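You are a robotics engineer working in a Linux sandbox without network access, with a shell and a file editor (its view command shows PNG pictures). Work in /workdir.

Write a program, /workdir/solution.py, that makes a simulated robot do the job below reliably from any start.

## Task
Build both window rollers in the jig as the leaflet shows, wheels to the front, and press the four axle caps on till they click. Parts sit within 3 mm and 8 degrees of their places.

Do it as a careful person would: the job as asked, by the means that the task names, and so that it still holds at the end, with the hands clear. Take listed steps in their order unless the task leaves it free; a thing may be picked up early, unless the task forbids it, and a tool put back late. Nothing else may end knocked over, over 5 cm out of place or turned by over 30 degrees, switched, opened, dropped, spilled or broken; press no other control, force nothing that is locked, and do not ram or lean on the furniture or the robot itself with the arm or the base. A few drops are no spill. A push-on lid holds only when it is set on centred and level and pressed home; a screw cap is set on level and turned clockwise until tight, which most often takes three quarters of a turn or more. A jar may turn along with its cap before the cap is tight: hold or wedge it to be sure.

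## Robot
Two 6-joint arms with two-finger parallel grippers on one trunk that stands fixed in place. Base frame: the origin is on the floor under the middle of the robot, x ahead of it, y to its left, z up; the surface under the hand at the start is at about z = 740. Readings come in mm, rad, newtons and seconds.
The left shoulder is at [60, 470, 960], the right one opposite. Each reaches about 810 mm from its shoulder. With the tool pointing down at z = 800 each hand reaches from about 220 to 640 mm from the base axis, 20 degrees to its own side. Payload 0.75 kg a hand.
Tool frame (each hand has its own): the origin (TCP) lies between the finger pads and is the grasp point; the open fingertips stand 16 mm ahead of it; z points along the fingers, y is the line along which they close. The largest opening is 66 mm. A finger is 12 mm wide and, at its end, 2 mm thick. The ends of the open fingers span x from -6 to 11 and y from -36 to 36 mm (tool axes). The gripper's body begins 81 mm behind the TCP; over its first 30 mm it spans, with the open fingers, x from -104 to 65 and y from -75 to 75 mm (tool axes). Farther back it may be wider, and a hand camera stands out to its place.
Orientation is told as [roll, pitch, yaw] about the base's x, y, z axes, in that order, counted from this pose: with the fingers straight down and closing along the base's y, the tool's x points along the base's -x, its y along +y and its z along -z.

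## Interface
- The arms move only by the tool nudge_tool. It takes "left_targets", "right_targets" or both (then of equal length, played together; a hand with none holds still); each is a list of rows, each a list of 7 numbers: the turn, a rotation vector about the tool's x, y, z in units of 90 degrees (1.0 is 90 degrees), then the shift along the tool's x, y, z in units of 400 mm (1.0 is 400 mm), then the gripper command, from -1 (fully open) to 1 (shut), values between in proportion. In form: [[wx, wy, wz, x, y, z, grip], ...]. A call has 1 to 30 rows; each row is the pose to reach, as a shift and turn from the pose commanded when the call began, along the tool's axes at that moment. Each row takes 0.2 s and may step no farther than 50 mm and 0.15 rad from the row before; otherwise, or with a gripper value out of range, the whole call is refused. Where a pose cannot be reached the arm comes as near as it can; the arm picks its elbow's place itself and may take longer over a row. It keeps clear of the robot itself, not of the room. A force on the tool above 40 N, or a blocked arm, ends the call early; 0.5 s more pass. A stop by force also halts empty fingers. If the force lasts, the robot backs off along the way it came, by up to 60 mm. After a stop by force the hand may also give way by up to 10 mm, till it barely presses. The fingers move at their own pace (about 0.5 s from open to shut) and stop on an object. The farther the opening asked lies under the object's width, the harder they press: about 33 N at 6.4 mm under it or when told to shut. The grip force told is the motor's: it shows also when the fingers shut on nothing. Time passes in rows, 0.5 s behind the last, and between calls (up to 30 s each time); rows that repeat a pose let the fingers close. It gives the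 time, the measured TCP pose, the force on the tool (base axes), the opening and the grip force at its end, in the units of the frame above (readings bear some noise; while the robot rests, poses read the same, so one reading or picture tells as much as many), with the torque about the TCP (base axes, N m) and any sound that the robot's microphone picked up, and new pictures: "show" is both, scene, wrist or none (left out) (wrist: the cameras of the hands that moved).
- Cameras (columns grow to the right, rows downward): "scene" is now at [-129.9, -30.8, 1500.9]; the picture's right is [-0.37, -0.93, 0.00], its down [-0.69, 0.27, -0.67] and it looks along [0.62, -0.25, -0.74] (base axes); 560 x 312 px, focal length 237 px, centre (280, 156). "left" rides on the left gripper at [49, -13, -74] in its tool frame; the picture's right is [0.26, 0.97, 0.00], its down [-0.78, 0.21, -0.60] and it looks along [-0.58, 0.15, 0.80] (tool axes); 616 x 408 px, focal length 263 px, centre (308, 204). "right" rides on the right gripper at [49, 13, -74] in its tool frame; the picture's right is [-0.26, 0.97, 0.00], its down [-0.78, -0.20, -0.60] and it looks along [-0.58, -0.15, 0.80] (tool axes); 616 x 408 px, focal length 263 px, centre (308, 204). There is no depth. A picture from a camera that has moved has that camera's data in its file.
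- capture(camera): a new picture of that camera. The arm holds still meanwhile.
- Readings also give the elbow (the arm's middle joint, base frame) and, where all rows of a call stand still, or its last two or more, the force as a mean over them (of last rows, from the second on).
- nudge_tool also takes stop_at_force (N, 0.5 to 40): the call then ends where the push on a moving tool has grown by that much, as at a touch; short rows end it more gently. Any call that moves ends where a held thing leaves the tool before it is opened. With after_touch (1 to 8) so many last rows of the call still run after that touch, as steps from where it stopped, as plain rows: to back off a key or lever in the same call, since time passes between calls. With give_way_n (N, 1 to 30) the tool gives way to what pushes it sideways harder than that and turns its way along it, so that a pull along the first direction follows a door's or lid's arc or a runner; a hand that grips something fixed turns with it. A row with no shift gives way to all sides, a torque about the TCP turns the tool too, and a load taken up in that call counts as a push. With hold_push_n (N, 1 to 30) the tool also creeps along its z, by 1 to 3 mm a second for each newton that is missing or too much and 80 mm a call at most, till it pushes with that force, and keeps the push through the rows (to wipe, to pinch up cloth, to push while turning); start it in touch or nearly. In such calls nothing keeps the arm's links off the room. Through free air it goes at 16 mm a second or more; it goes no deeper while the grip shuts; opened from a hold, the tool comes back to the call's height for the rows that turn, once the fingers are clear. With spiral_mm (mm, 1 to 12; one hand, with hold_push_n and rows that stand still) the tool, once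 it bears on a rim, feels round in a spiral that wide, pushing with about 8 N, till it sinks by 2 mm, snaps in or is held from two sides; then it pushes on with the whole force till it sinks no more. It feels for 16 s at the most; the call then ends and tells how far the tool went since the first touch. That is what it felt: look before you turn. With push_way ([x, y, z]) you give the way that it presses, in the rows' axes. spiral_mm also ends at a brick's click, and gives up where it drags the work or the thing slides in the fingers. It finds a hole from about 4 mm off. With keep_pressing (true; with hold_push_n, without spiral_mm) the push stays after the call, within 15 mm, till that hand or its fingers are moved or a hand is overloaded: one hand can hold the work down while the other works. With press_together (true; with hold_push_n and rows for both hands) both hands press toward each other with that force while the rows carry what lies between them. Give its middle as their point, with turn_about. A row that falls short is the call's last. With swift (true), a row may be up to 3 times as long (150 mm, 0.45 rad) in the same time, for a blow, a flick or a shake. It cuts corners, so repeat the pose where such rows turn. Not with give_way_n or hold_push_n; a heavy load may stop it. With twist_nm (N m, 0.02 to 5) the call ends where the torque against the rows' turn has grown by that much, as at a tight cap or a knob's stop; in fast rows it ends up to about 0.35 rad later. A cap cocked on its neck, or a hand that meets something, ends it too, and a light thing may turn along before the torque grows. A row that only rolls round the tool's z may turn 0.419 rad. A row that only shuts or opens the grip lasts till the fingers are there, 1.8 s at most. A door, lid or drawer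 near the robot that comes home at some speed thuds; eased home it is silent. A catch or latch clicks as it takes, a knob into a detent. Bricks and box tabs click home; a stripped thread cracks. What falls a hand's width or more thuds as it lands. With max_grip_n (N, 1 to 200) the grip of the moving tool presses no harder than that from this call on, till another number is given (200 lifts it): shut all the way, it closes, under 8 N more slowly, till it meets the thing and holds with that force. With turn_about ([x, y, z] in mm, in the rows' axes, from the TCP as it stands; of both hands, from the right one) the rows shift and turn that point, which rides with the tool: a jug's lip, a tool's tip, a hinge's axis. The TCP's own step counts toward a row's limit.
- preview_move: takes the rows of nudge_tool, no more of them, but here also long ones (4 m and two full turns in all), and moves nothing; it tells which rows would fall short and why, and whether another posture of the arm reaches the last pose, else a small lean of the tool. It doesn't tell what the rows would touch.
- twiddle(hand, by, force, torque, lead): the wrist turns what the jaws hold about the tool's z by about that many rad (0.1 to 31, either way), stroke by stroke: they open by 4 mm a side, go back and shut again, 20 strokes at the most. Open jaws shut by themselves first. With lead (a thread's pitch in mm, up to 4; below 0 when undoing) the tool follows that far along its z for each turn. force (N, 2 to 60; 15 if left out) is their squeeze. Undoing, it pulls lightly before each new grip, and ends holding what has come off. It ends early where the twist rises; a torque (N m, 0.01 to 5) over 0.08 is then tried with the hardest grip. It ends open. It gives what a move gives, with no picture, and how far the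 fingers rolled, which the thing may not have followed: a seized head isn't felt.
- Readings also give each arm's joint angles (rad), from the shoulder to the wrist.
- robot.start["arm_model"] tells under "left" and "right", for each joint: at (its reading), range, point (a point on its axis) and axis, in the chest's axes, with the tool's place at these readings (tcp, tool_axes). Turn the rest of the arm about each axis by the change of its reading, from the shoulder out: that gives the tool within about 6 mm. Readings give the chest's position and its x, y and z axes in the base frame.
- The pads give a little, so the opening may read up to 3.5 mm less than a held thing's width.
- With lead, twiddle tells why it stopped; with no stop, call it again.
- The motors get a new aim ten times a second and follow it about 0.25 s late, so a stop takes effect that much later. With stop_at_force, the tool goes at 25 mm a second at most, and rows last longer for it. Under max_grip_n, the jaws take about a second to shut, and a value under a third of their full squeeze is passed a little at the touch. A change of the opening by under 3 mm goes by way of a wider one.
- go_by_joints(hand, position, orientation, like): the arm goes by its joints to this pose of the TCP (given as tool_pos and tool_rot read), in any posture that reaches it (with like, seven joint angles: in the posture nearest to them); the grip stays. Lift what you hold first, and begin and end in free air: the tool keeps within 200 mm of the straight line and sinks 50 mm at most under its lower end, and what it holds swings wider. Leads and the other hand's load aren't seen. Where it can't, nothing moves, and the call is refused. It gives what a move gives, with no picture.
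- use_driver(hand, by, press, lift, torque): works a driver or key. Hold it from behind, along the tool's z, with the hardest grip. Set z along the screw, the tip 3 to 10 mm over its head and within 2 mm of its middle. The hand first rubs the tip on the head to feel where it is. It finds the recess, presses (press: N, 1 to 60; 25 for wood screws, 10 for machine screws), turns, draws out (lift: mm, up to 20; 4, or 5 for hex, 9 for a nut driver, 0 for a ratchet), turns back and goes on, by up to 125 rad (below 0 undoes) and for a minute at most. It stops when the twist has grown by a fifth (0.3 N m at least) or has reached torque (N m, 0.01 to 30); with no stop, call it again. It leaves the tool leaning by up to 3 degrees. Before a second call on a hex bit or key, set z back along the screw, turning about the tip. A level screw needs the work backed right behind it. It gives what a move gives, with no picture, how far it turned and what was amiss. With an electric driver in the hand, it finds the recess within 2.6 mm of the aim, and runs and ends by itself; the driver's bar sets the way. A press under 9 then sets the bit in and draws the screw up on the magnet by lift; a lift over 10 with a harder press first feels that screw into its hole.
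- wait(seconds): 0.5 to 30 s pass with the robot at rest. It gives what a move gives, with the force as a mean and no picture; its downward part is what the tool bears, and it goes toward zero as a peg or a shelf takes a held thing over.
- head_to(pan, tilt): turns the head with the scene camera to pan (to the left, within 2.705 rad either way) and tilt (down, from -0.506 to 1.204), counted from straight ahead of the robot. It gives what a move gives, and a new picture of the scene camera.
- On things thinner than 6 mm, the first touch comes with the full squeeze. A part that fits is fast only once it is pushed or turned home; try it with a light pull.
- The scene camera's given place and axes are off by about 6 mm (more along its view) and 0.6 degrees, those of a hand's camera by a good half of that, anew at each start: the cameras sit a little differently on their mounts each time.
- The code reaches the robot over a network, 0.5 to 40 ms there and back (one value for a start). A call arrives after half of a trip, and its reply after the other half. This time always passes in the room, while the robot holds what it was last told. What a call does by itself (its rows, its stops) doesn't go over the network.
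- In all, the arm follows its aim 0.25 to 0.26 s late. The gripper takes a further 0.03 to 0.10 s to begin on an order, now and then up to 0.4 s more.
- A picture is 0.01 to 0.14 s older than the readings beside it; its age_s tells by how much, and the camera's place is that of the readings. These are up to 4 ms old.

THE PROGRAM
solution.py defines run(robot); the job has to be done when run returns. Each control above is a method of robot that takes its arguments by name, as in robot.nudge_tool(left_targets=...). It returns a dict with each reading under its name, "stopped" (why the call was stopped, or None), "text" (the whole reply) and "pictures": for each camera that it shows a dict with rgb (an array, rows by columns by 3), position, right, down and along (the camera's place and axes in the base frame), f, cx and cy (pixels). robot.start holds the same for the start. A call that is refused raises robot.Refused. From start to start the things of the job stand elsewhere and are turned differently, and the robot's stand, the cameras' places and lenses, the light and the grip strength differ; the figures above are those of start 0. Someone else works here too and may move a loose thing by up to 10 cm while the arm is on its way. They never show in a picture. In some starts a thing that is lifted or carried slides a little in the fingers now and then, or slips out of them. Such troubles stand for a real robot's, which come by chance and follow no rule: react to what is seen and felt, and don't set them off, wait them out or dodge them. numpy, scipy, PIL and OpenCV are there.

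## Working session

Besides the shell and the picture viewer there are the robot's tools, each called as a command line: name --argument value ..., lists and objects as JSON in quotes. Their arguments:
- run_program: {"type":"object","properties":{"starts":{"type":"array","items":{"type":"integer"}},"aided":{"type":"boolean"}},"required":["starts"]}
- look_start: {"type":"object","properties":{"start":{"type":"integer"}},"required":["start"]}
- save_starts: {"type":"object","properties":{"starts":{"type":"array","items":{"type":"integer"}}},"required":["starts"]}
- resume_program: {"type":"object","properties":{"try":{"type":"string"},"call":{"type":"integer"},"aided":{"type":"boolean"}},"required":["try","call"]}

Start 0 reads:
clock: 0.0
left_tool_pos: [385.1, 159.5, 955.8]
left_tool_rot: [0.011, 0.01, -0.003]
left_contact_force: [-0.6, -0.2, 0.0]
left_torque: [-0.02, 0.03, 0.03]
left_grip_width: 66.0
left_gripper_force: 0.1
left_joint angles: [0.763, 0.353, 0.0, 1.438, 0.0, 1.367, 0.759]
left_elbow: [174.8, 360.1, 1221.0]
right_tool_pos: [405.4, -231.2, 999.7]
right_tool_rot: [-0.009, 0.012, 0.004]
right_contact_force: [0.6, -0.5, 0.5]
right_torque: [-0.03, 0.02, 0.03]
right_grip_width: 66.0
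right_gripper_force: 0.1
right_joint angles: [0.606, 0.229, 0.0, 1.473, 0.0, 1.456, 0.6]
right_elbow: [163.0, -397.8, 1239.1]
chest position: [-0.2, -0.1, 960.1]
chest axes: [[1.0, 0.0, 0.0], [0.0, 1.0, 0.0], [0.0, 0.0, 1.0]]
head pan, tilt: [-0.38, 0.833]
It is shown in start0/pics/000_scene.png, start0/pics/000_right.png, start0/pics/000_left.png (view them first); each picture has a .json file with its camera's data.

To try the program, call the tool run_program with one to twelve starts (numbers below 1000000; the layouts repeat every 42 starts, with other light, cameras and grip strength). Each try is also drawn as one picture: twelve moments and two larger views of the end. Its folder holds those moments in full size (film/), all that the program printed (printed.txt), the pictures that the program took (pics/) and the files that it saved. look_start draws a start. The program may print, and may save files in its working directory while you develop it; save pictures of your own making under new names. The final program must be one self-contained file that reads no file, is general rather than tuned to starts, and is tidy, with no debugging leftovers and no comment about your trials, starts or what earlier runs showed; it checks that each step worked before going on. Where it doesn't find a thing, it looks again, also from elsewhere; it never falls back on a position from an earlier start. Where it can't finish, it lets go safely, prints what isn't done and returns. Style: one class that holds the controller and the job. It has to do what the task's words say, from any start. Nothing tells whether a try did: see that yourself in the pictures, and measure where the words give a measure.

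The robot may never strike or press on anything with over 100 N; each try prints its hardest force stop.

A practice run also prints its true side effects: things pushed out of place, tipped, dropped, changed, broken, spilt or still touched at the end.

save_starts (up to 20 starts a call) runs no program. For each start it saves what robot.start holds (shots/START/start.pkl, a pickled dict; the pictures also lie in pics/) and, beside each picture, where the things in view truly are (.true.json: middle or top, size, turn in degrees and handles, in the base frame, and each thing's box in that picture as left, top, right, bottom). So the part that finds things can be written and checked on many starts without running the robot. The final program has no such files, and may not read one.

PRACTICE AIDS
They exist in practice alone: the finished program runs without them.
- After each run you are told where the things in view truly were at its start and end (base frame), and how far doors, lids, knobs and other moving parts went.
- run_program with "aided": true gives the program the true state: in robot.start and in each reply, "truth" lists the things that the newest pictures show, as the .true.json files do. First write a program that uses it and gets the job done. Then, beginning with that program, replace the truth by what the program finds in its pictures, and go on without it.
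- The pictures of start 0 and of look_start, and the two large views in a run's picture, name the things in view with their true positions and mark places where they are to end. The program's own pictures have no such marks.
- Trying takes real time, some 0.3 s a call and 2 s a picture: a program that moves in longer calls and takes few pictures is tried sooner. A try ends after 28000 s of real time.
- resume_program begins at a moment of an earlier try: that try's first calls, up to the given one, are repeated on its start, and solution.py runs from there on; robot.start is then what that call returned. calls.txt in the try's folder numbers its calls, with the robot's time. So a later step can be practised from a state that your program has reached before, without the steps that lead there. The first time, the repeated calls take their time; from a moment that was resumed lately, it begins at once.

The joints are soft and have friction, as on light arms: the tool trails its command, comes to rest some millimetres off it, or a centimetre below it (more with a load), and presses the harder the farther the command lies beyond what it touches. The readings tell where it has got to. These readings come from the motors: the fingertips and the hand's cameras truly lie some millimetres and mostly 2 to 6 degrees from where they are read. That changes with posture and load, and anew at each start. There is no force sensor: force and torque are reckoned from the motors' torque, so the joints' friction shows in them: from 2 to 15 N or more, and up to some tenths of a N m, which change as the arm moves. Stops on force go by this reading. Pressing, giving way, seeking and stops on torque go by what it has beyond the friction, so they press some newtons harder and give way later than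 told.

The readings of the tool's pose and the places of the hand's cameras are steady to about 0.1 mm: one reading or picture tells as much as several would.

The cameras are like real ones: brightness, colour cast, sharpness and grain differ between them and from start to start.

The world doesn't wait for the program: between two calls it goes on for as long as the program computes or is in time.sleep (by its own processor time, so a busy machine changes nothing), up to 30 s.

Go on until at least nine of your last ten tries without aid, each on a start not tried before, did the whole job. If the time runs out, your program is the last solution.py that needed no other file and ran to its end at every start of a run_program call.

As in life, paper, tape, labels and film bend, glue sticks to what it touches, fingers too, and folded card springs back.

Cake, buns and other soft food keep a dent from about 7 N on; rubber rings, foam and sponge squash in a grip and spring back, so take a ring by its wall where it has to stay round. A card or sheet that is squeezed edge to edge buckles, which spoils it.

```bash
cd /workdir; ls -laR . | head -50; for f in start0/pics/*.json; do echo $f; cat $f; echo; done; nproc; free -g; python3 -V
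```

```text
.:
total 16
drwxr-xr-x  4 agent agent 4096 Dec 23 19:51 .
drwxr-xr-x 22 root  root  4096 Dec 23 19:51 ..
drwxr-xr-x  2 agent agent 4096 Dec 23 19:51 pics
drwxr-xr-x  3 agent agent 4096 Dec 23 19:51 start0

./pics:
total 8
drwxr-xr-x 2 agent agent 4096 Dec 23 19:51 .
drwxr-xr-x 4 agent agent 4096 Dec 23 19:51 ..

./start0:
total 12
drwxr-xr-x 3 agent agent 4096 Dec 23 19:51 .
drwxr-xr-x 4 agent agent 4096 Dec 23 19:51 ..
drwxr-xr-x 2 agent agent 4096 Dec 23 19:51 pics

./start0/pics:
total 940
drwxr-xr-x 2 agent agent   4096 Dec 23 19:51 .
drwxr-xr-x 3 agent agent   4096 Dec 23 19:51 ..
-rw-r--r-- 1 agent agent    195 Jan  1  1970 000_left.json
-rw-r--r-- 1 agent agent 342277 Jan  1  1970 000_left.png
-rw-r--r-- 1 agent agent    198 Jan  1  1970 000_right.json
-rw-r--r-- 1 agent agent 288016 Jan  1  1970 000_right.png
-rw-r--r-- 1 agent agent    195 Jan  1  1970 000_scene.json
-rw-r--r-- 1 agent agent 303855 Jan  1  1970 000_scene.png
start0/pics/000_left.json
{"position": [338.0, 145.9, 1029.6], "right": [-0.2528, 0.9674, 0.0131], "down": [0.7817, 0.1963, 0.592], "along": [0.5702, 0.1599, -0.8058], "f": 262.7, "cx": 308.0, "cy": 204.0, "age_s": 0.103}
start0/pics/000_right.json
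{"position": [357.4, -217.3, 1073.9], "right": [0.2518, 0.9677, -0.0115], "down": [0.7832, -0.1967, 0.5898], "along": [0.5685, -0.1576, -0.8075], "f": 262.7, "cx": 308.0, "cy": 204.0, "age_s": 0.11}
start0/pics/000_scene.json
{"position": [-129.9, -30.8, 1500.9], "right": [-0.3716, -0.9284, 0.0], "down": [-0.687, 0.2749, -0.6727], "along": [0.6245, -0.25, -0.7399], "f": 237.2, "cx": 280.0, "cy": 156.0, "age_s": 0.085}
2
               total        used        free      shared  buff/cache   available
Mem:               3           0           3           0           0           3
Swap:              0           0           0
Python 3.13.15
```

View /workdir/start0/pics/000_scene.png

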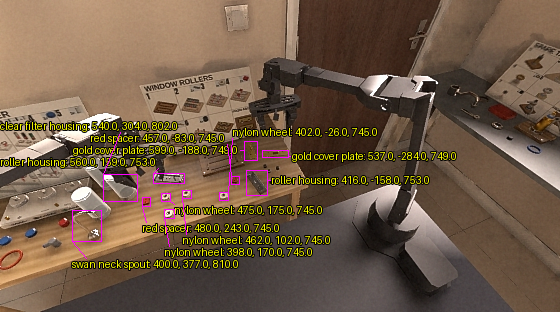

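View /workdir/start0/pics/000_right.png

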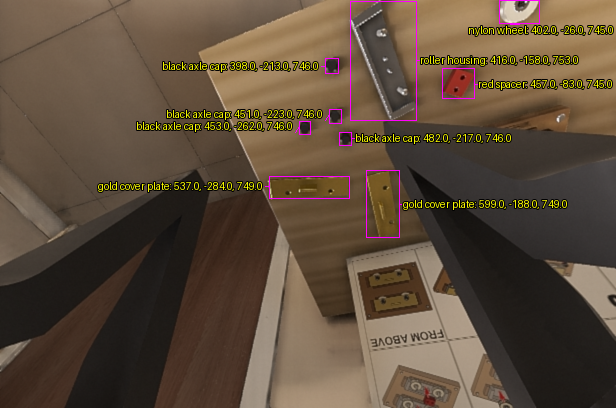

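View /workdir/start0/pics/000_left.png

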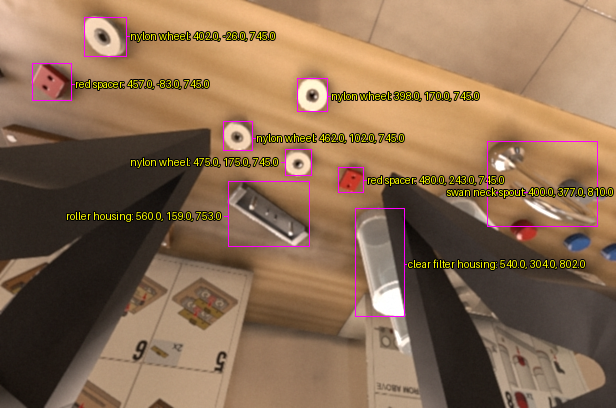

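save_starts --starts '[0,1,2,3,4,5,6,7,8,9,10,11,12,13,14,15,16,17,18,19]'

```text
shots/0: start.pkl, pics/000_scene.true.json, pics/000_right.true.json, pics/000_left.true.json
shots/1: start.pkl, pics/000_scene.true.json, pics/000_right.true.json, pics/000_left.true.json
shots/2: start.pkl, pics/000_scene.true.json, pics/000_right.true.json, pics/000_left.true.json
shots/3: start.pkl, pics/000_scene.true.json, pics/000_right.true.json, pics/000_left.true.json
shots/4: start.pkl, pics/000_scene.true.json, pics/000_right.true.json, pics/000_left.true.json
shots/5: start.pkl, pics/000_scene.true.json, pics/000_right.true.json, pics/000_left.true.json
shots/6: start.pkl, pics/000_scene.true.json, pics/000_right.true.json, pics/000_left.true.json
shots/7: start.pkl, pics/000_scene.true.json, pics/000_right.true.json, pics/000_left.true.json
shots/8: start.pkl, pics/000_scene.true.json, pics/000_right.true.json, pics/000_left.true.json
shots/9: start.pkl, pics/000_scene.true.json, pics/000_right.true.json, pics/000_left.true.json
shots/10: start.pkl, pics/000_scene.true.json, pics/000_right.true.json, pics/000_left.true.json
shots/11: start.pkl, pics/000_scene.true.json, pics/000_right.true.json, pics/000_left.true.json
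shots/12: start.pkl, pics/000_scene.true.json, pics/000_right.true.json, pics/000_left.true.json
shots/13: start.pkl, pics/000_scene.true.json, pics/000_right.true.json, pics/000_left.true.json
shots/14: start.pkl, pics/000_scene.true.json, pics/000_right.true.json, pics/000_left.true.json
shots/15: start.pkl, pics/000_scene.true.json, pics/000_right.true.json, pics/000_left.true.json
shots/16: start.pkl, pics/000_scene.true.json, pics/000_right.true.json, pics/000_left.true.json
shots/17: start.pkl, pics/000_scene.true.json, pics/000_right.true.json, pics/000_left.true.json
shots/18: start.pkl, pics/000_scene.true.json, pics/000_right.true.json, pics/000_left.true.json
shots/19: start.pkl, pics/000_scene.true.json, pics/000_right.true.json, pics/000_left.true.json
```

look_start --start 1

```text
clock: 0.0
left_tool_pos: [366.1, 378.2, 998.7]
left_tool_rot: [0.005, 0.012, 0.0]
left_contact_force: [0.4, -0.5, 0.2]
left_torque: [-0.02, -0.03, -0.02]
left_grip_width: 66.0
left_gripper_force: 0.0
left_joint angles: [0.293, -0.098, 0.0, 1.89, -0.002, 1.365, 0.291]
left_elbow: [87.9, 460.9, 1263.9]
right_tool_pos: [286.4, -34.5, 1053.3]
right_tool_rot: [-0.012, 0.009, 0.007]
right_contact_force: [0.8, -0.7, -0.3]
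right_torque: [0.01, -0.04, -0.02]
right_grip_width: 66.0
right_gripper_force: 0.0
right_joint angles: [1.091, 0.518, 0.0, 0.845, 0.002, 1.794, 1.084]
right_elbow: [152.9, -291.9, 1191.0]
chest position: [-0.0, 0.1, 960.0]
chest axes: [[1.0, 0.0004, 0.0], [-0.0004, 1.0, 0.0], [0.0, 0.0, 1.0]]
head pan, tilt: [0.372, 0.834]
pictures: runs/002_start1/pics/000_scene.png, runs/002_start1/pics/000_right.png, runs/002_start1/pics/000_left.png
```

```bash
cd /workdir; ls -R shots/0; for f in shots/0/pics/*.true.json; do echo $f; cat $f; echo; done; python3 -c "
import pickle
d=pickle.load(open('shots/0/start.pkl','rb'))
for k,v in d.items():
    if k=='pictures':
        for c,p in v.items(): print(c,{a:(b if a!='rgb' else b.shape) for a,b in p.items()})
    else: print(k,repr(v))
"; pip list 2>/dev/null
```

```text
shots/0:
pics
start.pkl

shots/0/pics:
000_left.json
000_left.png
000_left.true.json
000_right.json
000_right.png
000_right.true.json
000_scene.json
000_scene.png
000_scene.true.json
shots/0/pics/000_left.true.json
{"time_s": 0.0, "things": [{"name": "roller housing", "centre": [560.0, 159.0, 753.0], "size": [112.0, 30.0, 26.0], "yaw": -117.0, "tilt": 0, "foot_top_z": [740.0, 766.0], "box": [228, 181, 309, 246]}, {"name": "red spacer", "centre": [480.0, 243.0, 745.0], "size": [25.0, 21.0, 10.0], "yaw": -6.0, "tilt": 0, "foot_top_z": [740.0, 750.0], "box": [338, 167, 363, 192]}, {"name": "gold cover plate", "centre": [599.0, -188.0, 749.0], "size": [112.0, 30.0, 18.0], "yaw": 179.0, "tilt": 0, "foot_top_z": [740.0, 758.0]}, {"name": "nylon wheel", "centre": [475.0, 175.0, 745.0], "size": [30.0, 29.0, 10.0], "yaw": 117.0, "tilt": 0, "foot_top_z": [740.0, 749.0], "box": [285, 149, 311, 175]}, {"name": "nylon wheel", "centre": [462.0, 102.0, 745.0], "size": [30.0, 29.0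, 10.0], "yaw": 110.0, "tilt": 0, "foot_top_z": [740.0, 749.0], "box": [223, 121, 252, 150]}, {"name": "roller housing", "centre": [416.0, -158.0, 753.0], "size": [112.0, 30.0, 26.0], "yaw": -168.0, "tilt": 0, "foot_top_z": [740.0, 766.0]}, {"name": "red spacer", "centre": [457.0, -83.0, 745.0], "size": [25.0, 21.0, 10.0], "yaw": 147.0, "tilt": 0, "foot_top_z": [740.0, 750.0], "box": [32, 63, 71, 100]}, {"name": "gold cover plate", "centre": [537.0, -284.0, 749.0], "size": [112.0, 30.0, 18.0], "yaw": 76.0, "tilt": 0, "foot_top_z": [740.0, 758.0]}, {"name": "nylon wheel", "centre": [398.0, 170.0, 745.0], "size": [30.0, 29.0, 10.0], "yaw": 69.0, "tilt": 0, "foot_top_z": [740.0, 749.0], "box": [297, 78, 327, 111]}, {"name": "nylon wheel", "centre": [402.0, -26.0, 745.0], "size": [30.0, 29.0, 10.0], "yaw": 38.0, "tilt": 0, "foot_top_z": [740.0, 749.0], "box": [84, 17, 126, 56]}, {"name": "black axle cap", "centre": [451.0, -223.0, 746.0], "size": [14.0, 14.0, 12.0], "yaw": 100.0, "tilt": 0, "foot_top_z": [740.0, 752.0]}, {"name": "black axle cap", "centre": [453.0, -262.0, 746.0], "size": [14.0, 14.0, 12.0], "yaw": 66.0, "tilt": 0, "foot_top_z": [740.0, 752.0]}, {"name": "black axle cap", "centre": [482.0, -217.0, 746.0], "size": [14.0, 14.0, 12.0], "yaw": 78.0, "tilt": 0, "foot_top_z": [740.0, 752.0]}, {"name": "black axle cap", "centre": [398.0, -213.0, 746.0], "size": [14.0, 14.0, 12.0], "yaw": -55.0, "tilt": 0, "foot_top_z": [740.0, 752.0]}, {"name": "clear filter housing", "centre": [540.0, 304.0, 802.0], "size": [57.0, 57.0, 125.0], "yaw": 90.0, "tilt": 0, "foot_top_z": [740.0, 865.0], "box": [355, 208, 404, 316]}, {"name": "swan neck spout", "centre": [400.0, 377.0, 810.0], "size": [75.0, 30.0, 140.0], "yaw": -90.0, "tilt": 0, "foot_top_z": [740.0, 880.0], "box": [487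, 141, 597, 226]}]}
shots/0/pics/000_right.true.json
{"time_s": 0.0, "things": [{"name": "roller housing", "centre": [560.0, 159.0, 753.0], "size": [112.0, 30.0, 26.0], "yaw": -117.0, "tilt": 0, "foot_top_z": [740.0, 766.0]}, {"name": "red spacer", "centre": [480.0, 243.0, 745.0], "size": [25.0, 21.0, 10.0], "yaw": -6.0, "tilt": 0, "foot_top_z": [740.0, 750.0]}, {"name": "gold cover plate", "centre": [599.0, -188.0, 749.0], "size": [112.0, 30.0, 18.0], "yaw": 179.0, "tilt": 0, "foot_top_z": [740.0, 758.0], "box": [366, 170, 399, 237]}, {"name": "nylon wheel", "centre": [475.0, 175.0, 745.0], "size": [30.0, 29.0, 10.0], "yaw": 117.0, "tilt": 0, "foot_top_z": [740.0, 749.0]}, {"name": "nylon wheel", "centre": [462.0, 102.0, 745.0], "size": [30.0, 29.0, 10.0], "yaw": 110.0, "tilt": 0, "foot_top_z": [740.0, 749.0]}, {"name": "roller housing", "centre": [416.0, -158.0, 753.0], "size": [112.0, 30.0, 26.0], "yaw": -168.0, "tilt": 0, "foot_top_z": [740.0, 766.0], "box": [350, 1, 416, 120]}, {"name": "red spacer", "centre": [457.0, -83.0, 745.0], "size": [25.0, 21.0, 10.0], "yaw": 147.0, "tilt": 0, "foot_top_z": [740.0, 750.0], "box": [442, 68, 474, 98]}, {"name": "gold cover plate", "centre": [537.0, -284.0, 749.0], "size": [112.0, 30.0, 18.0], "yaw": 76.0, "tilt": 0, "foot_top_z": [740.0, 758.0], "box": [269, 176, 349, 198]}, {"name": "nylon wheel", "centre": [398.0, 170.0, 745.0], "size": [30.0, 29.0, 10.0], "yaw": 69.0, "tilt": 0, "foot_top_z": [740.0, 749.0]}, {"name": "nylon wheel", "centre": [402.0, -26.0, 745.0], "size": [30.0, 29.0, 10.0], "yaw": 38.0, "tilt": 0, "foot_top_z": [740.0, 749.0], "box": [499, 0, 539, 23]}, {"name": "black axle cap", "centre": [451.0, -223.0, 746.0], "size": [14.0, 14.0, 12.0], "yaw": 100.0, "tilt": 0, "foot_top_z": [740.0, 752.0], "box": [329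, 109, 341, 123]}, {"name": "black axle cap", "centre": [453.0, -262.0, 746.0], "size": [14.0, 14.0, 12.0], "yaw": 66.0, "tilt": 0, "foot_top_z": [740.0, 752.0], "box": [299, 121, 310, 134]}, {"name": "black axle cap", "centre": [482.0, -217.0, 746.0], "size": [14.0, 14.0, 12.0], "yaw": 78.0, "tilt": 0, "foot_top_z": [740.0, 752.0], "box": [339, 132, 351, 145]}, {"name": "black axle cap", "centre": [398.0, -213.0, 746.0], "size": [14.0, 14.0, 12.0], "yaw": -55.0, "tilt": 0, "foot_top_z": [740.0, 752.0], "box": [325, 58, 338, 73]}, {"name": "clear filter housing", "centre": [540.0, 304.0, 802.0], "size": [57.0, 57.0, 125.0], "yaw": 90.0, "tilt": 0, "foot_top_z": [740.0, 865.0]}, {"name": "swan neck spout", "centre": [400.0, 377.0, 810.0], "size": [75.0, 30.0, 140.0], "yaw": -90.0, "tilt": 0, "foot_top_z": [740.0, 880.0]}]}
shots/0/pics/000_scene.true.json
{"time_s": 0.0, "things": [{"name": "roller housing", "centre": [560.0, 159.0, 753.0], "size": [112.0, 30.0, 26.0], "yaw": -117.0, "tilt": 0, "foot_top_z": [740.0, 766.0], "box": [153, 173, 184, 183]}, {"name": "red spacer", "centre": [480.0, 243.0, 745.0], "size": [25.0, 21.0, 10.0], "yaw": -6.0, "tilt": 0, "foot_top_z": [740.0, 750.0], "box": [142, 197, 150, 206]}, {"name": "gold cover plate", "centre": [599.0, -188.0, 749.0], "size": [112.0, 30.0, 18.0], "yaw": 179.0, "tilt": 0, "foot_top_z": [740.0, 758.0], "box": [244, 141, 257, 160]}, {"name": "nylon wheel", "centre": [475.0, 175.0, 745.0], "size": [30.0, 29.0, 10.0], "yaw": 117.0, "tilt": 0, "foot_top_z": [740.0, 749.0], "box": [161, 193, 170, 201]}, {"name": "nylon wheel", "centre": [462.0, 102.0, 745.0], "size": [30.0, 29.0, 10.0], "yaw": 110.0, "tilt": 0, "foot_top_z": [740.0, 749.0], "box": [182, 190, 191, 198]}, {"name": "roller housing", "centre": [416.0, -158.0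, 753.0], "size": [112.0, 30.0, 26.0], "yaw": -168.0, "tilt": 0, "foot_top_z": [740.0, 766.0], "box": [246, 170, 267, 195]}, {"name": "red spacer", "centre": [457.0, -83.0, 745.0], "size": [25.0, 21.0, 10.0], "yaw": 147.0, "tilt": 0, "foot_top_z": [740.0, 750.0], "box": [231, 176, 239, 184]}, {"name": "gold cover plate", "centre": [537.0, -284.0, 749.0], "size": [112.0, 30.0, 18.0], "yaw": 76.0, "tilt": 0, "foot_top_z": [740.0, 758.0], "box": [262, 150, 288, 157]}, {"name": "nylon wheel", "centre": [398.0, 170.0, 745.0], "size": [30.0, 29.0, 10.0], "yaw": 69.0, "tilt": 0, "foot_top_z": [740.0, 749.0], "box": [164, 209, 174, 218]}, {"name": "nylon wheel", "centre": [402.0, -26.0, 745.0], "size": [30.0, 29.0, 10.0], "yaw": 38.0, "tilt": 0, "foot_top_z": [740.0, 749.0], "box": [219, 192, 228, 200]}, {"name": "black axle cap", "centre": [451.0, -223.0, 746.0], "size": [14.0, 14.0, 12.0], "yaw": 100.0, "tilt": 0, "foot_top_z": [740.0, 752.0]}, {"name": "black axle cap", "centre": [453.0, -262.0, 746.0], "size": [14.0, 14.0, 12.0], "yaw": 66.0, "tilt": 0, "foot_top_z": [740.0, 752.0]}, {"name": "black axle cap", "centre": [482.0, -217.0, 746.0], "size": [14.0, 14.0, 12.0], "yaw": 78.0, "tilt": 0, "foot_top_z": [740.0, 752.0]}, {"name": "black axle cap", "centre": [398.0, -213.0, 746.0], "size": [14.0, 14.0, 12.0], "yaw": -55.0, "tilt": 0, "foot_top_z": [740.0, 752.0]}, {"name": "clear filter housing", "centre": [540.0, 304.0, 802.0], "size": [57.0, 57.0, 125.0], "yaw": 90.0, "tilt": 0, "foot_top_z": [740.0, 865.0], "box": [103, 174, 137, 201]}, {"name": "swan neck spout", "centre": [400.0, 377.0, 810.0], "size": [75.0, 30.0, 140.0], "yaw": -90.0, "tilt": 0, "foot_top_z": [740.0, 880.0], "box": [72, 210, 101, 241]}]}
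stopped None
text 'clock: 0.0\nleft_tool_pos: [385.1, 159.5, 955.8]\nleft_tool_rot: [0.011, 0.01, -0.003]\nleft_contact_force: [-0.6, -0.2, 0.0]\nleft_torque: [-0.02, 0.03, 0.03]\nleft_grip_width: 66.0\nleft_gripper_force: 0.1\nleft_joint angles: [0.763, 0.353, 0.0, 1.438, 0.0, 1.367, 0.759]\nleft_elbow: [174.8, 360.1, 1221.0]\nright_tool_pos: [405.4, -231.2, 999.7]\nright_tool_rot: [-0.009, 0.012, 0.004]\nright_contact_force: [0.6, -0.5, 0.5]\nright_torque: [-0.03, 0.02, 0.03]\nright_grip_width: 66.0\nright_gripper_force: 0.1\nright_joint angles: [0.606, 0.229, 0.0, 1.473, 0.0, 1.456, 0.6]\nright_elbow: [163.0, -397.8, 1239.1]\nchest position: [-0.2, -0.1, 960.1]\nchest axes: [[1.0, 0.0, 0.0], [0.0, 1.0, 0.0], [0.0, 0.0, 1.0]]\nhead pan, tilt: [-0.38, 0.833]'
clock 0.0
left_tool_pos [385.1, 159.5, 955.8]
left_tool_rot [0.011, 0.01, -0.003]
left_contact_force [-0.6, -0.2, 0.0]
left_torque [-0.02, 0.03, 0.03]
left_grip_width 66.0
left_gripper_force 0.1
left_joint angles [0.763, 0.353, 0.0, 1.438, 0.0, 1.367, 0.759]
left_elbow [174.8, 360.1, 1221.0]
right_tool_pos [405.4, -231.2, 999.7]
right_tool_rot [-0.009, 0.012, 0.004]
right_contact_force [0.6, -0.5, 0.5]
right_torque [-0.03, 0.02, 0.03]
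right_grip_width 66.0
right_gripper_force 0.1
right_joint angles [0.606, 0.229, 0.0, 1.473, 0.0, 1.456, 0.6]
right_elbow [163.0, -397.8, 1239.1]
chest position [-0.2, -0.1, 960.1]
chest axes [[1.0, 0.0, 0.0], [0.0, 1.0, 0.0], [0.0, 0.0, 1.0]]
head pan, tilt [-0.38, 0.833]
scene {'position': array([-129.9,  -30.8, 1500.9]), 'right': array([-0.3716, -0.9284,  0.    ]), 'down': array([-0.687 ,  0.2749, -0.6727]), 'along': array([ 0.6245, -0.25  , -0.7399]), 'f': 237.2, 'cx': 280.0, 'cy': 156.0, 'age_s': 0.085, 'rgb': (312, 560, 3)}
right {'position': array([ 357.4, -217.3, 1073.9]), 'right': array([ 0.2518,  0.9677, -0.0115]), 'down': array([ 0.7832, -0.1967,  0.5898]), 'along': array([ 0.5685, -0.1576, -0.8075]), 'f': 262.7, 'cx': 308.0, 'cy': 204.0, 'age_s': 0.11, 'rgb': (408, 616, 3)}
left {'position': array([ 338. ,  145.9, 1029.6]), 'right': array([-0.2528,  0.9674,  0.0131]), 'down': array([0.7817, 0.1963, 0.592 ]), 'along': array([ 0.5702,  0.1599, -0.8058]), 'f': 262.7, 'cx': 308.0, 'cy': 204.0, 'age_s': 0.103, 'rgb': (408, 616, 3)}
arm_model {'left': {'at': [0.76271, 0.35343, 0.0, 1.43728, -0.00035, 1.36642, 0.75887], 'range': [[-3.05433, 3.05433], [-1.81514, 1.22173], [0.0, 0.0], [0.03491, 3.10669], [-3.05433, 3.05433], [-1.8326, 2.19911], [-3.05433, 3.05433]], 'point': [[60.0, 470.0, -48.1], [60.0, 470.0, 0.0], [60.0, 470.0, 0.0], [175.4, 359.7, 260.9], [316.6, 224.8, 217.2], [387.1, 157.4, 195.4], [386.0, 158.5, 90.7]], 'axis': [[0.0, 0.0, -1.0], [0.6909, 0.723, 0.0], [0.0, 0.0, 0.0], [0.6909, 0.723, 0.0], [-0.7056, 0.6742, 0.2181], [0.6909, 0.7229, 0.0003], [0.011, -0.0109, 0.9999]], 'slides': [False, False, False, False, False, False, False], 'tcp': [385.0, 159.6, -4.3], 'tool_axes': [[-0.9999, 0.0031, 0.0103], [0.0032, 0.9999, 0.0109], [-0.0102, 0.0109, -0.9999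]]}, 'right': {'at': [0.60563, 0.22794, 0.0, 1.47393, -0.00017, 1.4563, 0.60057], 'range': [[-3.05433, 3.05433], [-1.81514, 1.22173], [0.0, 0.0], [0.03491, 3.10669], [-3.05433, 3.05433], [-1.8326, 2.19911], [-3.05433, 3.05433]], 'point': [[60.0, -470.0, -48.0], [60.0, -470.0, 0.0], [60.0, -470.0, 0.0], [163.4, -398.4, 278.8], [326.4, -285.5, 252.7], [407.9, -229.1, 239.6], [406.5, -230.1, 134.9]], 'axis': [[0.0, 0.0, 1.0], [-0.5693, 0.8221, 0.0], [0.0, 0.0, 0.0], [-0.5693, 0.8221, 0.0], [0.8151, 0.5644, -0.1306], [-0.5693, 0.8221, -0.0001], [-0.0135, -0.0095, -0.9999]], 'slides': [False, False, False, False, False, False, False], 'tcp': [405.3, -231.0, 39.9], 'tool_axes': [[-0.9999, -0.0043, 0.0128], [-0.0044, 0.9999, -0.0094], [-0.0127, -0.0095, -0.9999]]}}
```

View /workdir/runs/002_start1/pics/000_scene.png

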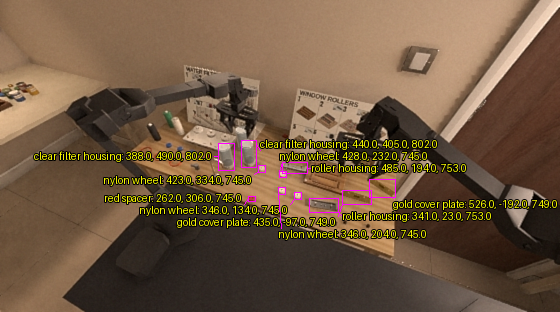

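View /workdir/runs/002_start1/pics/000_right.png

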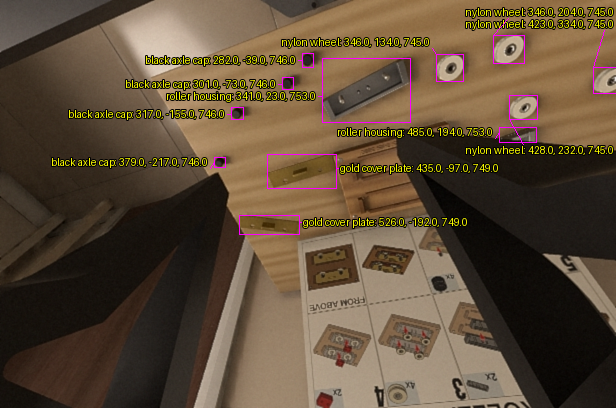

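View /workdir/runs/002_start1/pics/000_left.png

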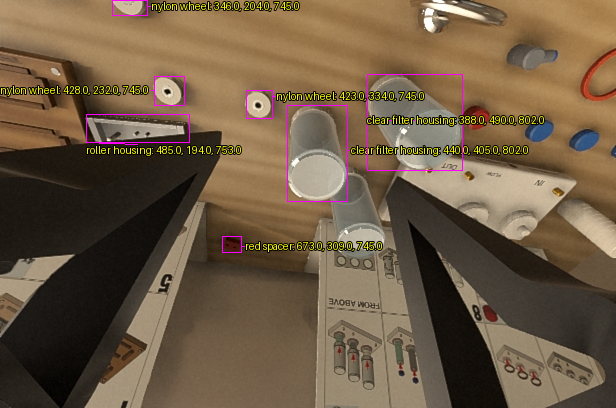

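save_starts --starts '[20,21,22,23,24,25,26,27,28,29,30,31,32,33,34,35,36,37,38,39]'

```text
shots/20: start.pkl, pics/000_scene.true.json, pics/000_right.true.json, pics/000_left.true.json
shots/21: start.pkl, pics/000_scene.true.json, pics/000_right.true.json, pics/000_left.true.json
shots/22: start.pkl, pics/000_scene.true.json, pics/000_right.true.json, pics/000_left.true.json
shots/23: start.pkl, pics/000_scene.true.json, pics/000_right.true.json, pics/000_left.true.json
shots/24: start.pkl, pics/000_scene.true.json, pics/000_right.true.json, pics/000_left.true.json
shots/25: start.pkl, pics/000_scene.true.json, pics/000_right.true.json, pics/000_left.true.json
shots/26: start.pkl, pics/000_scene.true.json, pics/000_right.true.json, pics/000_left.true.json
shots/27: start.pkl, pics/000_scene.true.json, pics/000_right.true.json, pics/000_left.true.json
shots/28: start.pkl, pics/000_scene.true.json, pics/000_right.true.json, pics/000_left.true.json
shots/29: start.pkl, pics/000_scene.true.json, pics/000_right.true.json, pics/000_left.true.json
shots/30: start.pkl, pics/000_scene.true.json, pics/000_right.true.json, pics/000_left.true.json
shots/31: start.pkl, pics/000_scene.true.json, pics/000_right.true.json, pics/000_left.true.json
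shots/32: start.pkl, pics/000_scene.true.json, pics/000_right.true.json, pics/000_left.true.json
shots/33: start.pkl, pics/000_scene.true.json, pics/000_right.true.json, pics/000_left.true.json
shots/34: start.pkl, pics/000_scene.true.json, pics/000_right.true.json, pics/000_left.true.json
shots/35: start.pkl, pics/000_scene.true.json, pics/000_right.true.json, pics/000_left.true.json
shots/36: start.pkl, pics/000_scene.true.json, pics/000_right.true.json, pics/000_left.true.json
shots/37: start.pkl, pics/000_scene.true.json, pics/000_right.true.json, pics/000_left.true.json
shots/38: start.pkl, pics/000_scene.true.json, pics/000_right.true.json, pics/000_left.true.json
shots/39: start.pkl, pics/000_scene.true.json, pics/000_right.true.json, pics/000_left.true.json
```

save_starts --starts '[40,41,42,43]'

```text
shots/40: start.pkl, pics/000_scene.true.json, pics/000_right.true.json, pics/000_left.true.json
shots/41: start.pkl, pics/000_scene.true.json, pics/000_right.true.json, pics/000_left.true.json
shots/42: start.pkl, pics/000_scene.true.json, pics/000_right.true.json, pics/000_left.true.json
shots/43: start.pkl, pics/000_scene.true.json, pics/000_right.true.json, pics/000_left.true.json
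```

```bash
cd /workdir; mkdir -p dev view; cat > dev/sheet.py <<'E'
import sys,pickle,cv2,numpy as np
def sheet(ims,cols,out,scale=1):
    h=max(i.shape[0] for i in ims); w=max(i.shape[1] for i in ims)
    rows=(len(ims)+cols-1)//cols
    S=np.zeros((rows*h,cols*w,3),np.uint8)
    for k,i in enumerate(ims):
        r,c=divmod(k,cols); S[r*h:r*h+i.shape[0],c*w:c*w+i.shape[1]]=i
    if scale!=1: S=cv2.resize(S,None,fx=scale,fy=scale,interpolation=cv2.INTER_CUBIC)
    cv2.imwrite(out,S[:,:,::-1])
if __name__=='__main__':
    ims=[pickle.load(open(f'shots/{s}/start.pkl','rb'))['pictures']['scene']['rgb'] for s in range(12)]
    sheet(ims,3,'view/a.png')
E
python3 dev/sheet.py; python3 -c "import cv2,scipy,numpy;print(cv2.__version__,scipy.__version__,numpy.__version__)"; python3 -c "import matplotlib" ; python3 -c "import torch"; python3 -c "import sklearn"; which gcc g++ cc
```

```text
4.12.0 1.16.1 2.3.5Traceback (most recent call last):
  File "<string>", line 1, in <module>
    import matplotlib
ModuleNotFoundError: No module named 'matplotlib'
Traceback (most recent call last):
  File "<string>", line 1, in <module>
    import torch
ModuleNotFoundError: No module named 'torch'
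Traceback (most recent call last):
  File "<string>", line 1, in <module>
    import sklearn
ModuleNotFoundError: No module named 'sklearn'
which: no gcc in (/usr/local/sbin:/usr/local/bin:/usr/sbin:/usr/bin:/sbin:/bin)
which: no g++ in (/usr/local/sbin:/usr/local/bin:/usr/sbin:/usr/bin:/sbin:/bin)
which: no cc in (/usr/local/sbin:/usr/local/bin:/usr/sbin:/usr/bin:/sbin:/bin)
```

View /workdir/view/a.png

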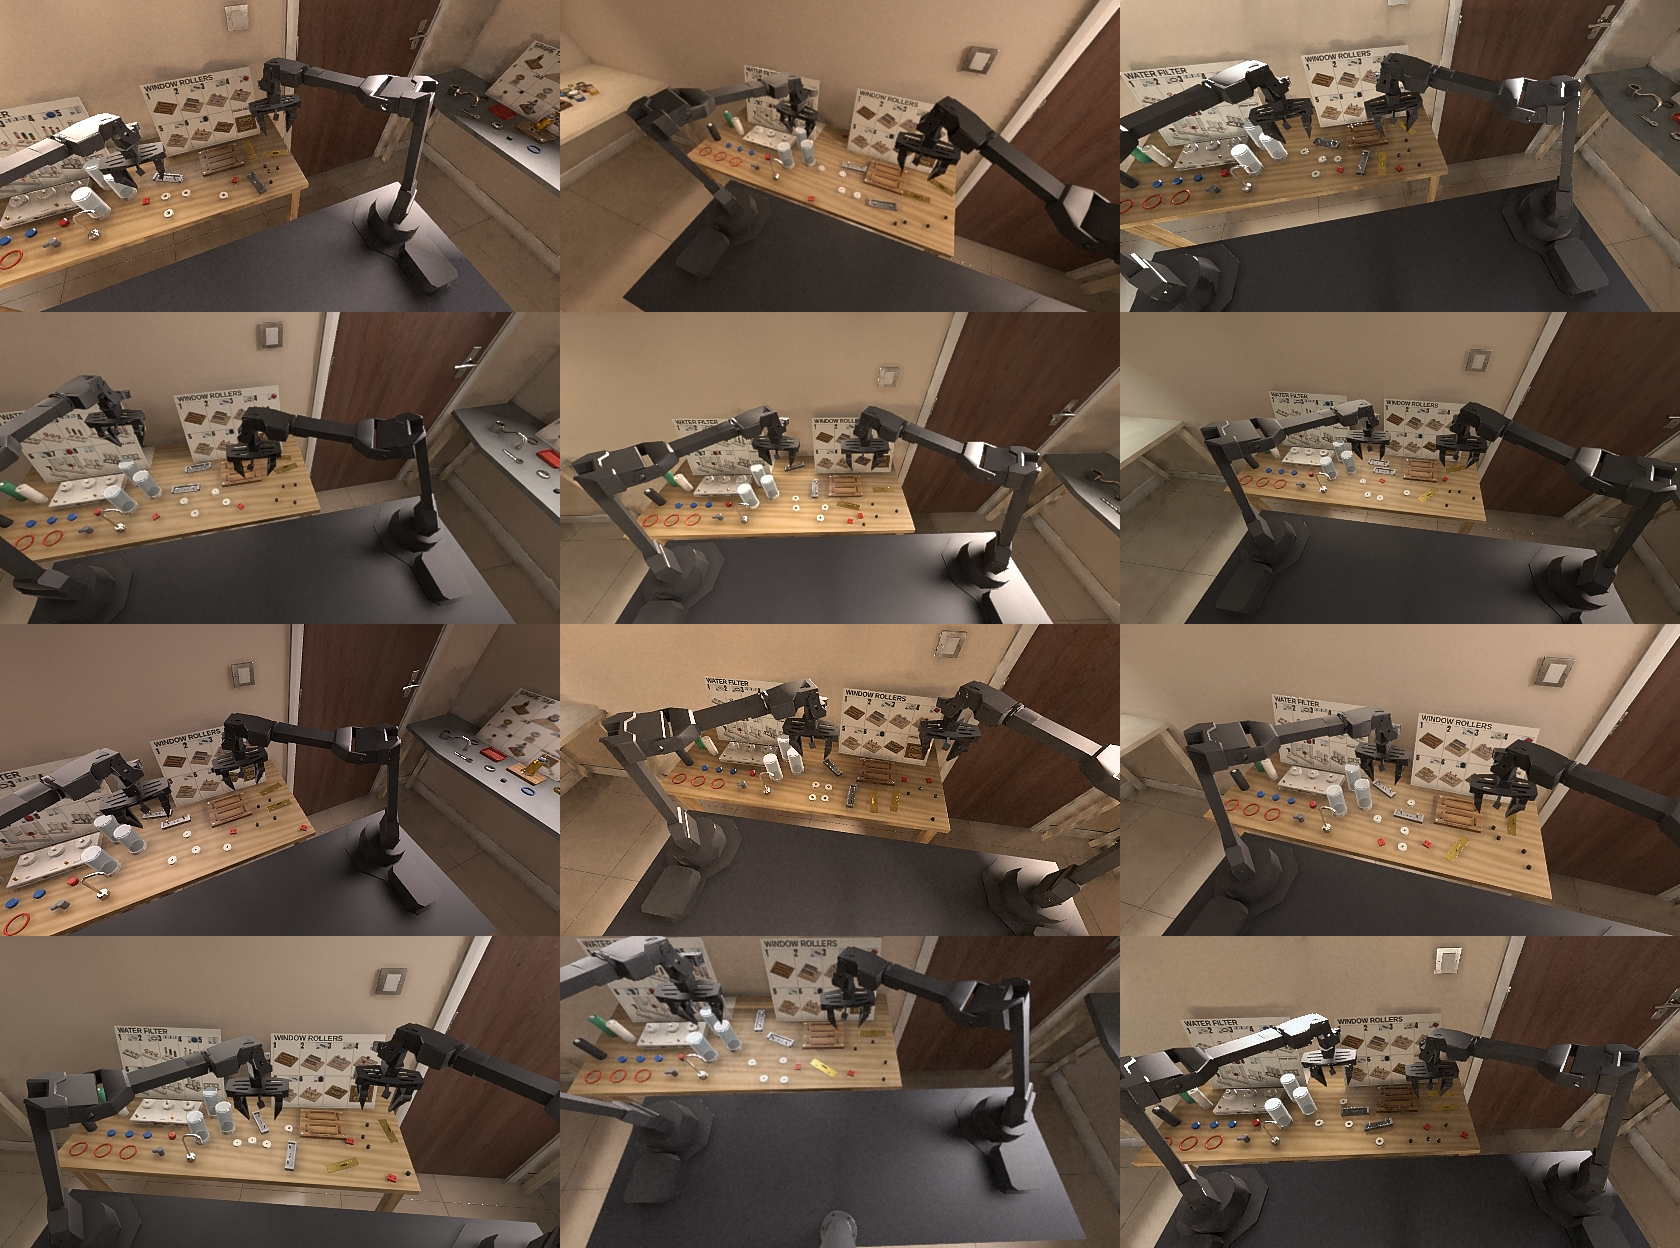

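```bash
cd /workdir; cat > dev/lay.py <<'E'
import json,pickle,collections,numpy as np
for s in range(44):
    T={}
    for c in ('scene','left','right'):
        for t in json.load(open(f'shots/{s}/pics/000_{c}.true.json'))['things']:
            T[(t['name'],tuple(t['centre']))]=t
    d=pickle.load(open(f'shots/{s}/start.pkl','rb'))
    g=collections.defaultdict(list)
    for (n,c),t in T.items(): g[n].append((int(c[0]),int(c[1]))+((int(t['yaw']),) if 'hous' in n or 'plate' in n else ())+(('T',t['tilt']) if t['tilt'] else ()))
    print(s,'L',[int(v) for v in d['left_tool_pos']],'R',[int(v) for v in d['right_tool_pos']],'f',d['pictures']['left']['f'],d['pictures']['right']['f'],d['pictures']['scene']['f'])
    if s<8:
        print('   ',{k:v for k,v in g.items()})
E
python3 dev/lay.py
```

```text
0 L [385, 159, 955] R [405, -231, 999] f 262.7 262.7 237.2
    {'roller housing': [(560, 159, -117), (416, -158, -168)], 'red spacer': [(480, 243), (457, -83)], 'gold cover plate': [(599, -188, 179), (537, -284, 76)], 'nylon wheel': [(475, 175), (462, 102), (398, 170), (402, -26)], 'black axle cap': [(451, -223), (453, -262), (482, -217), (398, -213)], 'clear filter housing': [(540, 304, 90)], 'swan neck spout': [(400, 377)]}
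1 L [366, 378, 998] R [286, -34, 1053] f 262.7 262.7 213.3
    {'roller housing': [(485, 194, 96), (341, 23, -80)], 'red spacer': [(673, 309), (262, 306)], 'gold cover plate': [(526, -192, 65), (435, -97, 91)], 'nylon wheel': [(423, 334), (346, 134), (428, 232), (346, 204)], 'black axle cap': [(282, -39), (301, -73), (379, -217), (317, -155)], 'clear filter housing': [(440, 405, 90), (388, 490, 90)]}
2 L [370, 191, 1006] R [340, -90, 1008] f 262.7 262.7 234.4
    {'roller housing': [(438, 23, 161), (570, 167, -118)], 'red spacer': [(382, -111), (420, 116)], 'gold cover plate': [(422, -50, 169), (601, -183, -147)], 'nylon wheel': [(538, 257), (474, 122), (485, 184), (417, 208)], 'black axle cap': [(522, -168), (448, -121), (466, -168), (385, -191)], 'clear filter housing': [(540, 354, 90)], 'swan neck spout': [(400, 427)]}
3 L [466, 371, 1008] R [287, -21, 977] f 262.7 262.7 214.1
    {'roller housing': [(543, 232, -86), (436, 278, -93)], 'red spacer': [(328, 383), (311, 60)], 'gold cover plate': [(538, -141, 80), (469, -156, -78)], 'nylon wheel': [(376, 282), (340, 115), (398, 157), (312, 236)], 'black axle cap': [(371, -124), (287, -155), (312, -84)], 'clear filter housing': [(440, 405, 90), (515, 473, 90), (388, 490, 90)]}
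4 L [369, 194, 1028] R [335, -107, 1041] f 262.7 262.7 186.7
    {'roller housing': [(632, 228, 112), (471, 98, 2)], 'red spacer': [(286, -69), (311, -118)], 'gold cover plate': [(370, -67, 75), (462, -253, 93)], 'nylon wheel': [(413, 190), (358, 44), (358, 180), (304, 64)], 'black axle cap': [(372, -183), (306, -191), (332, -289)], 'clear filter housing': [(440, 305, 90), (388, 390, 90), (515, 373, 90)]}
5 L [371, 189, 984] R [333, -113, 1024] f 262.7 262.7 190.3
    {'roller housing': [(561, 222, -94), (506, 181, -92)], 'red spacer': [(444, 181), (493, -131)], 'gold cover plate': [(575, -192, -70), (393, -51, 137)], 'nylon wheel': [(426, 276), (386, 52), (353, 234), (341, 172)], 'black axle cap': [(421, -150), (397, -259), (342, -133), (425, -196)], 'clear filter housing': [(490, 354, 90), (438, 439, 90)]}
6 L [319, 150, 1016] R [332, -115, 1032] f 262.7 262.7 216.6
    {'roller housing': [(572, 231, 76), (501, 162, 90)], 'red spacer': [(368, -44), (273, -313)], 'gold cover plate': [(527, -267, -77), (422, -266, -89)], 'nylon wheel': [(426, 128), (309, -6), (336, 188), (344, 104)], 'black axle cap': [(463, -237), (448, -178), (361, -143), (363, -221)], 'clear filter housing': [(440, 304, 90), (388, 389, 90)]}
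7 L [314, 161, 1041] R [362, -205, 1047] f 262.7 262.7 216.5
    {'roller housing': [(530, 146, 48), (385, 42, -2)], 'red spacer': [(521, -292), (511, -180)], 'gold cover plate': [(394, -141, 174), (376, -54, 4)], 'nylon wheel': [(419, 203), (414, 146), (351, 201), (354, 150)], 'black axle cap': [(435, -197), (472, -249), (438, -311), (325, -286)], 'clear filter housing': [(490, 304, 90)], 'swan neck spout': [(350, 377)]}
8 L [370, 192, 988] R [330, -123, 981] f 262.7 262.7 248.4
9 L [339, 96, 1005] R [361, -208, 1036] f 262.7 262.7 254.5
10 L [327, 353, 1006] R [349, -39, 953] f 262.7 262.7 223.1
11 L [374, 184, 981] R [335, -106, 955] f 262.7 262.7 228.3
12 L [346, 233, 1075] R [350, -39, 989] f 262.7 262.7 206.4
13 L [329, 126, 1056] R [366, -199, 1040] f 262.7 262.7 209.5
14 L [272, 96, 1079] R [375, -180, 995] f 262.7 262.7 252.5
15 L [311, 167, 1074] R [329, -125, 1020] f 262.7 262.7 193.7
16 L [376, 179, 979] R [328, -128, 1030] f 262.7 262.7 252.3
17 L [343, 238, 1042] R [338, -97, 981] f 262.7 262.7 227.2
18 L [384, 159, 955] R [336, -103, 978] f 262.7 262.7 228.1
19 L [320, 149, 1057] R [325, -134, 1002] f 262.7 262.7 238.4
20 L [324, 139, 1025] R [383, -161, 984] f 262.7 262.7 243.1
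21 L [419, 364, 1051] R [342, -83, 1027] f 262.7 262.7 224.7
22 L [324, 138, 1016] R [337, -101, 980] f 262.7 262.7 216.8
23 L [438, 390, 1028] R [287, -11, 998] f 262.7 262.7 196.0
24 L [326, 358, 1039] R [349, -33, 954] f 262.7 262.7 226.4
25 L [361, 208, 1043] R [328, -126, 982] f 262.7 262.7 253.9
26 L [279, 74, 1051] R [312, -163, 1084] f 262.7 262.7 193.5
27 L [331, 121, 1026] R [330, -122, 986] f 262.7 262.7 251.1
28 L [363, 205, 1014] R [343, -79, 1003] f 262.7 262.7 200.3
29 L [316, 156, 1038] R [264, -115, 1074] f 262.7 262.7 193.8
30 L [404, 327, 1016] R [352, 19, 953] f 262.7 262.7 237.1
31 L [317, 155, 1077] R [281, -60, 1051] f 262.7 262.7 254.9
32 L [403, 241, 1016] R [342, -84, 989] f 262.7 262.7 188.3
33 L [352, 326, 989] R [288, -15, 1033] f 262.7 262.7 189.2
34 L [398, 421, 1033] R [286, 19, 954] f 262.7 262.7 200.7
35 L [384, 307, 980] R [349, -47, 993] f 262.7 262.7 210.3
36 L [398, 320, 1060] R [285, -36, 1045] f 262.7 262.7 244.3
37 L [320, 148, 1061] R [314, -160, 1085] f 262.7 262.7 195.4
38 L [343, 77, 1022] R [362, -207, 1015] f 262.7 262.7 209.7
39 L [398, 310, 1084] R [288, -15, 1050] f 262.7 262.7 212.0
40 L [476, 354, 986] R [282, -53, 954] f 262.7 262.7 204.6
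41 L [313, 340, 1053] R [351, -34, 1001] f 262.7 262.7 222.7
42 L [318, 154, 1066] R [366, -199, 991] f 262.7 262.7 208.9
43 L [363, 410, 1047] R [288, 11, 1037] f 262.7 262.7 246.5
```

```bash
cd /workdir; cat > dev/base0.py <<'E'
import numpy as np, pickle, time
from scipy.spatial.transform import Rotation as Rot
R0=np.diag([-1.,1,-1])
def rpy(r,p,y): return Rot.from_euler('xyz',[r,p,y]).as_matrix()@R0
class B:
    def __init__(s,robot):
        s.r=robot; s.last=robot.start; s.log=[('start',{},robot.start)]
        s.cmd={h:(np.array(s.last[h+'_tool_pos'],float),rpy(*s.last[h+'_tool_rot'])) for h in('left','right')}
        s.g={'left':-1,'right':-1}
    def call(s,name,**k):
        o=getattr(s.r,name)(**k); s.log.append((name,k,o))
        if 'left_tool_pos' in o: s.last=o
        return o
    def pose(s,h): return np.array(s.last[h+'_tool_pos'],float),rpy(*s.last[h+'_tool_rot'])
    def move(s,h,p,R=None,g=None,step=30,rstep=0.13,hold=0,**k):
        p0,Ra=s.cmd[h]; p=np.array(p,float); R=Ra if R is None else R
        if g is not None: s.g[h]=g
        w=Rot.from_matrix(Ra.T@R).as_rotvec(); d=Ra.T@(p-p0)
        n=int(max(1,np.ceil(np.linalg.norm(d)/step),np.ceil(np.linalg.norm(w)/rstep)))
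        rows=[[*(w*i/n/(np.pi/2)),*(d*i/n/400),s.g[h]] for i in list(range(1,n+1))+[n]*hold]
        rows=[[float(v) for v in r] for r in rows]
        o=s.call('nudge_tool',**{h+'_targets':rows},**k)
        s.cmd[h]=(p,R)
        pm,Rm=s.pose(h)
        print(h,'cmd',p.round(1),'err',(pm-p).round(1),np.degrees(Rot.from_matrix(Rm@R.T).as_rotvec()).round(2),'F',o[h+'_contact_force'],'w',o[h+'_grip_width'],'t',o['clock'],o['stopped'])
        return o
    def save(s): pickle.dump(s.log,open('log.pkl','wb'))
E
cat dev/base0.py > solution.py; cat >> solution.py <<'E'
def run(robot):
    b=B(robot)
    print(robot.start.get('truth'))
    b.move('left',[350,330,1050],rpy(0,0,0))
    o=b.move('right',[450,-60,950],rpy(0,0,0),show='both')
    print(o['text']); print(o.keys())
    b.move('right',[520,-60,860],rpy(0,0,0),show='wrist')
    b.move('right',[520,-60,860],rpy(0,0.4,0),show='wrist')
    b.move('right',[580,-60,900],rpy(0,-0.3,0),show='wrist')
    b.move('right',[580,-130,900],rpy(0,-0.3,0),show='wrist')
    b.move('right',[580,30,900],rpy(0,-0.3,0),show='wrist')
    b.move('right',[580,-60,960],rpy(0,-0.3,0),g=1,show='wrist')
    b.move('right',[600,-60,860],rpy(0,-0.3,0),g=1,show='wrist')
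    b.move('right',[540,-60,830],rpy(0,0.0,0),g=1,show='wrist')
    b.move('right',[540,-60,830],rpy(0,0.4,0),g=1,show='wrist')
    o=b.call('head_to',pan=-0.05,tilt=0.8)
    print(o['text'])
    b.save()
E
```

```text
(no output)
```

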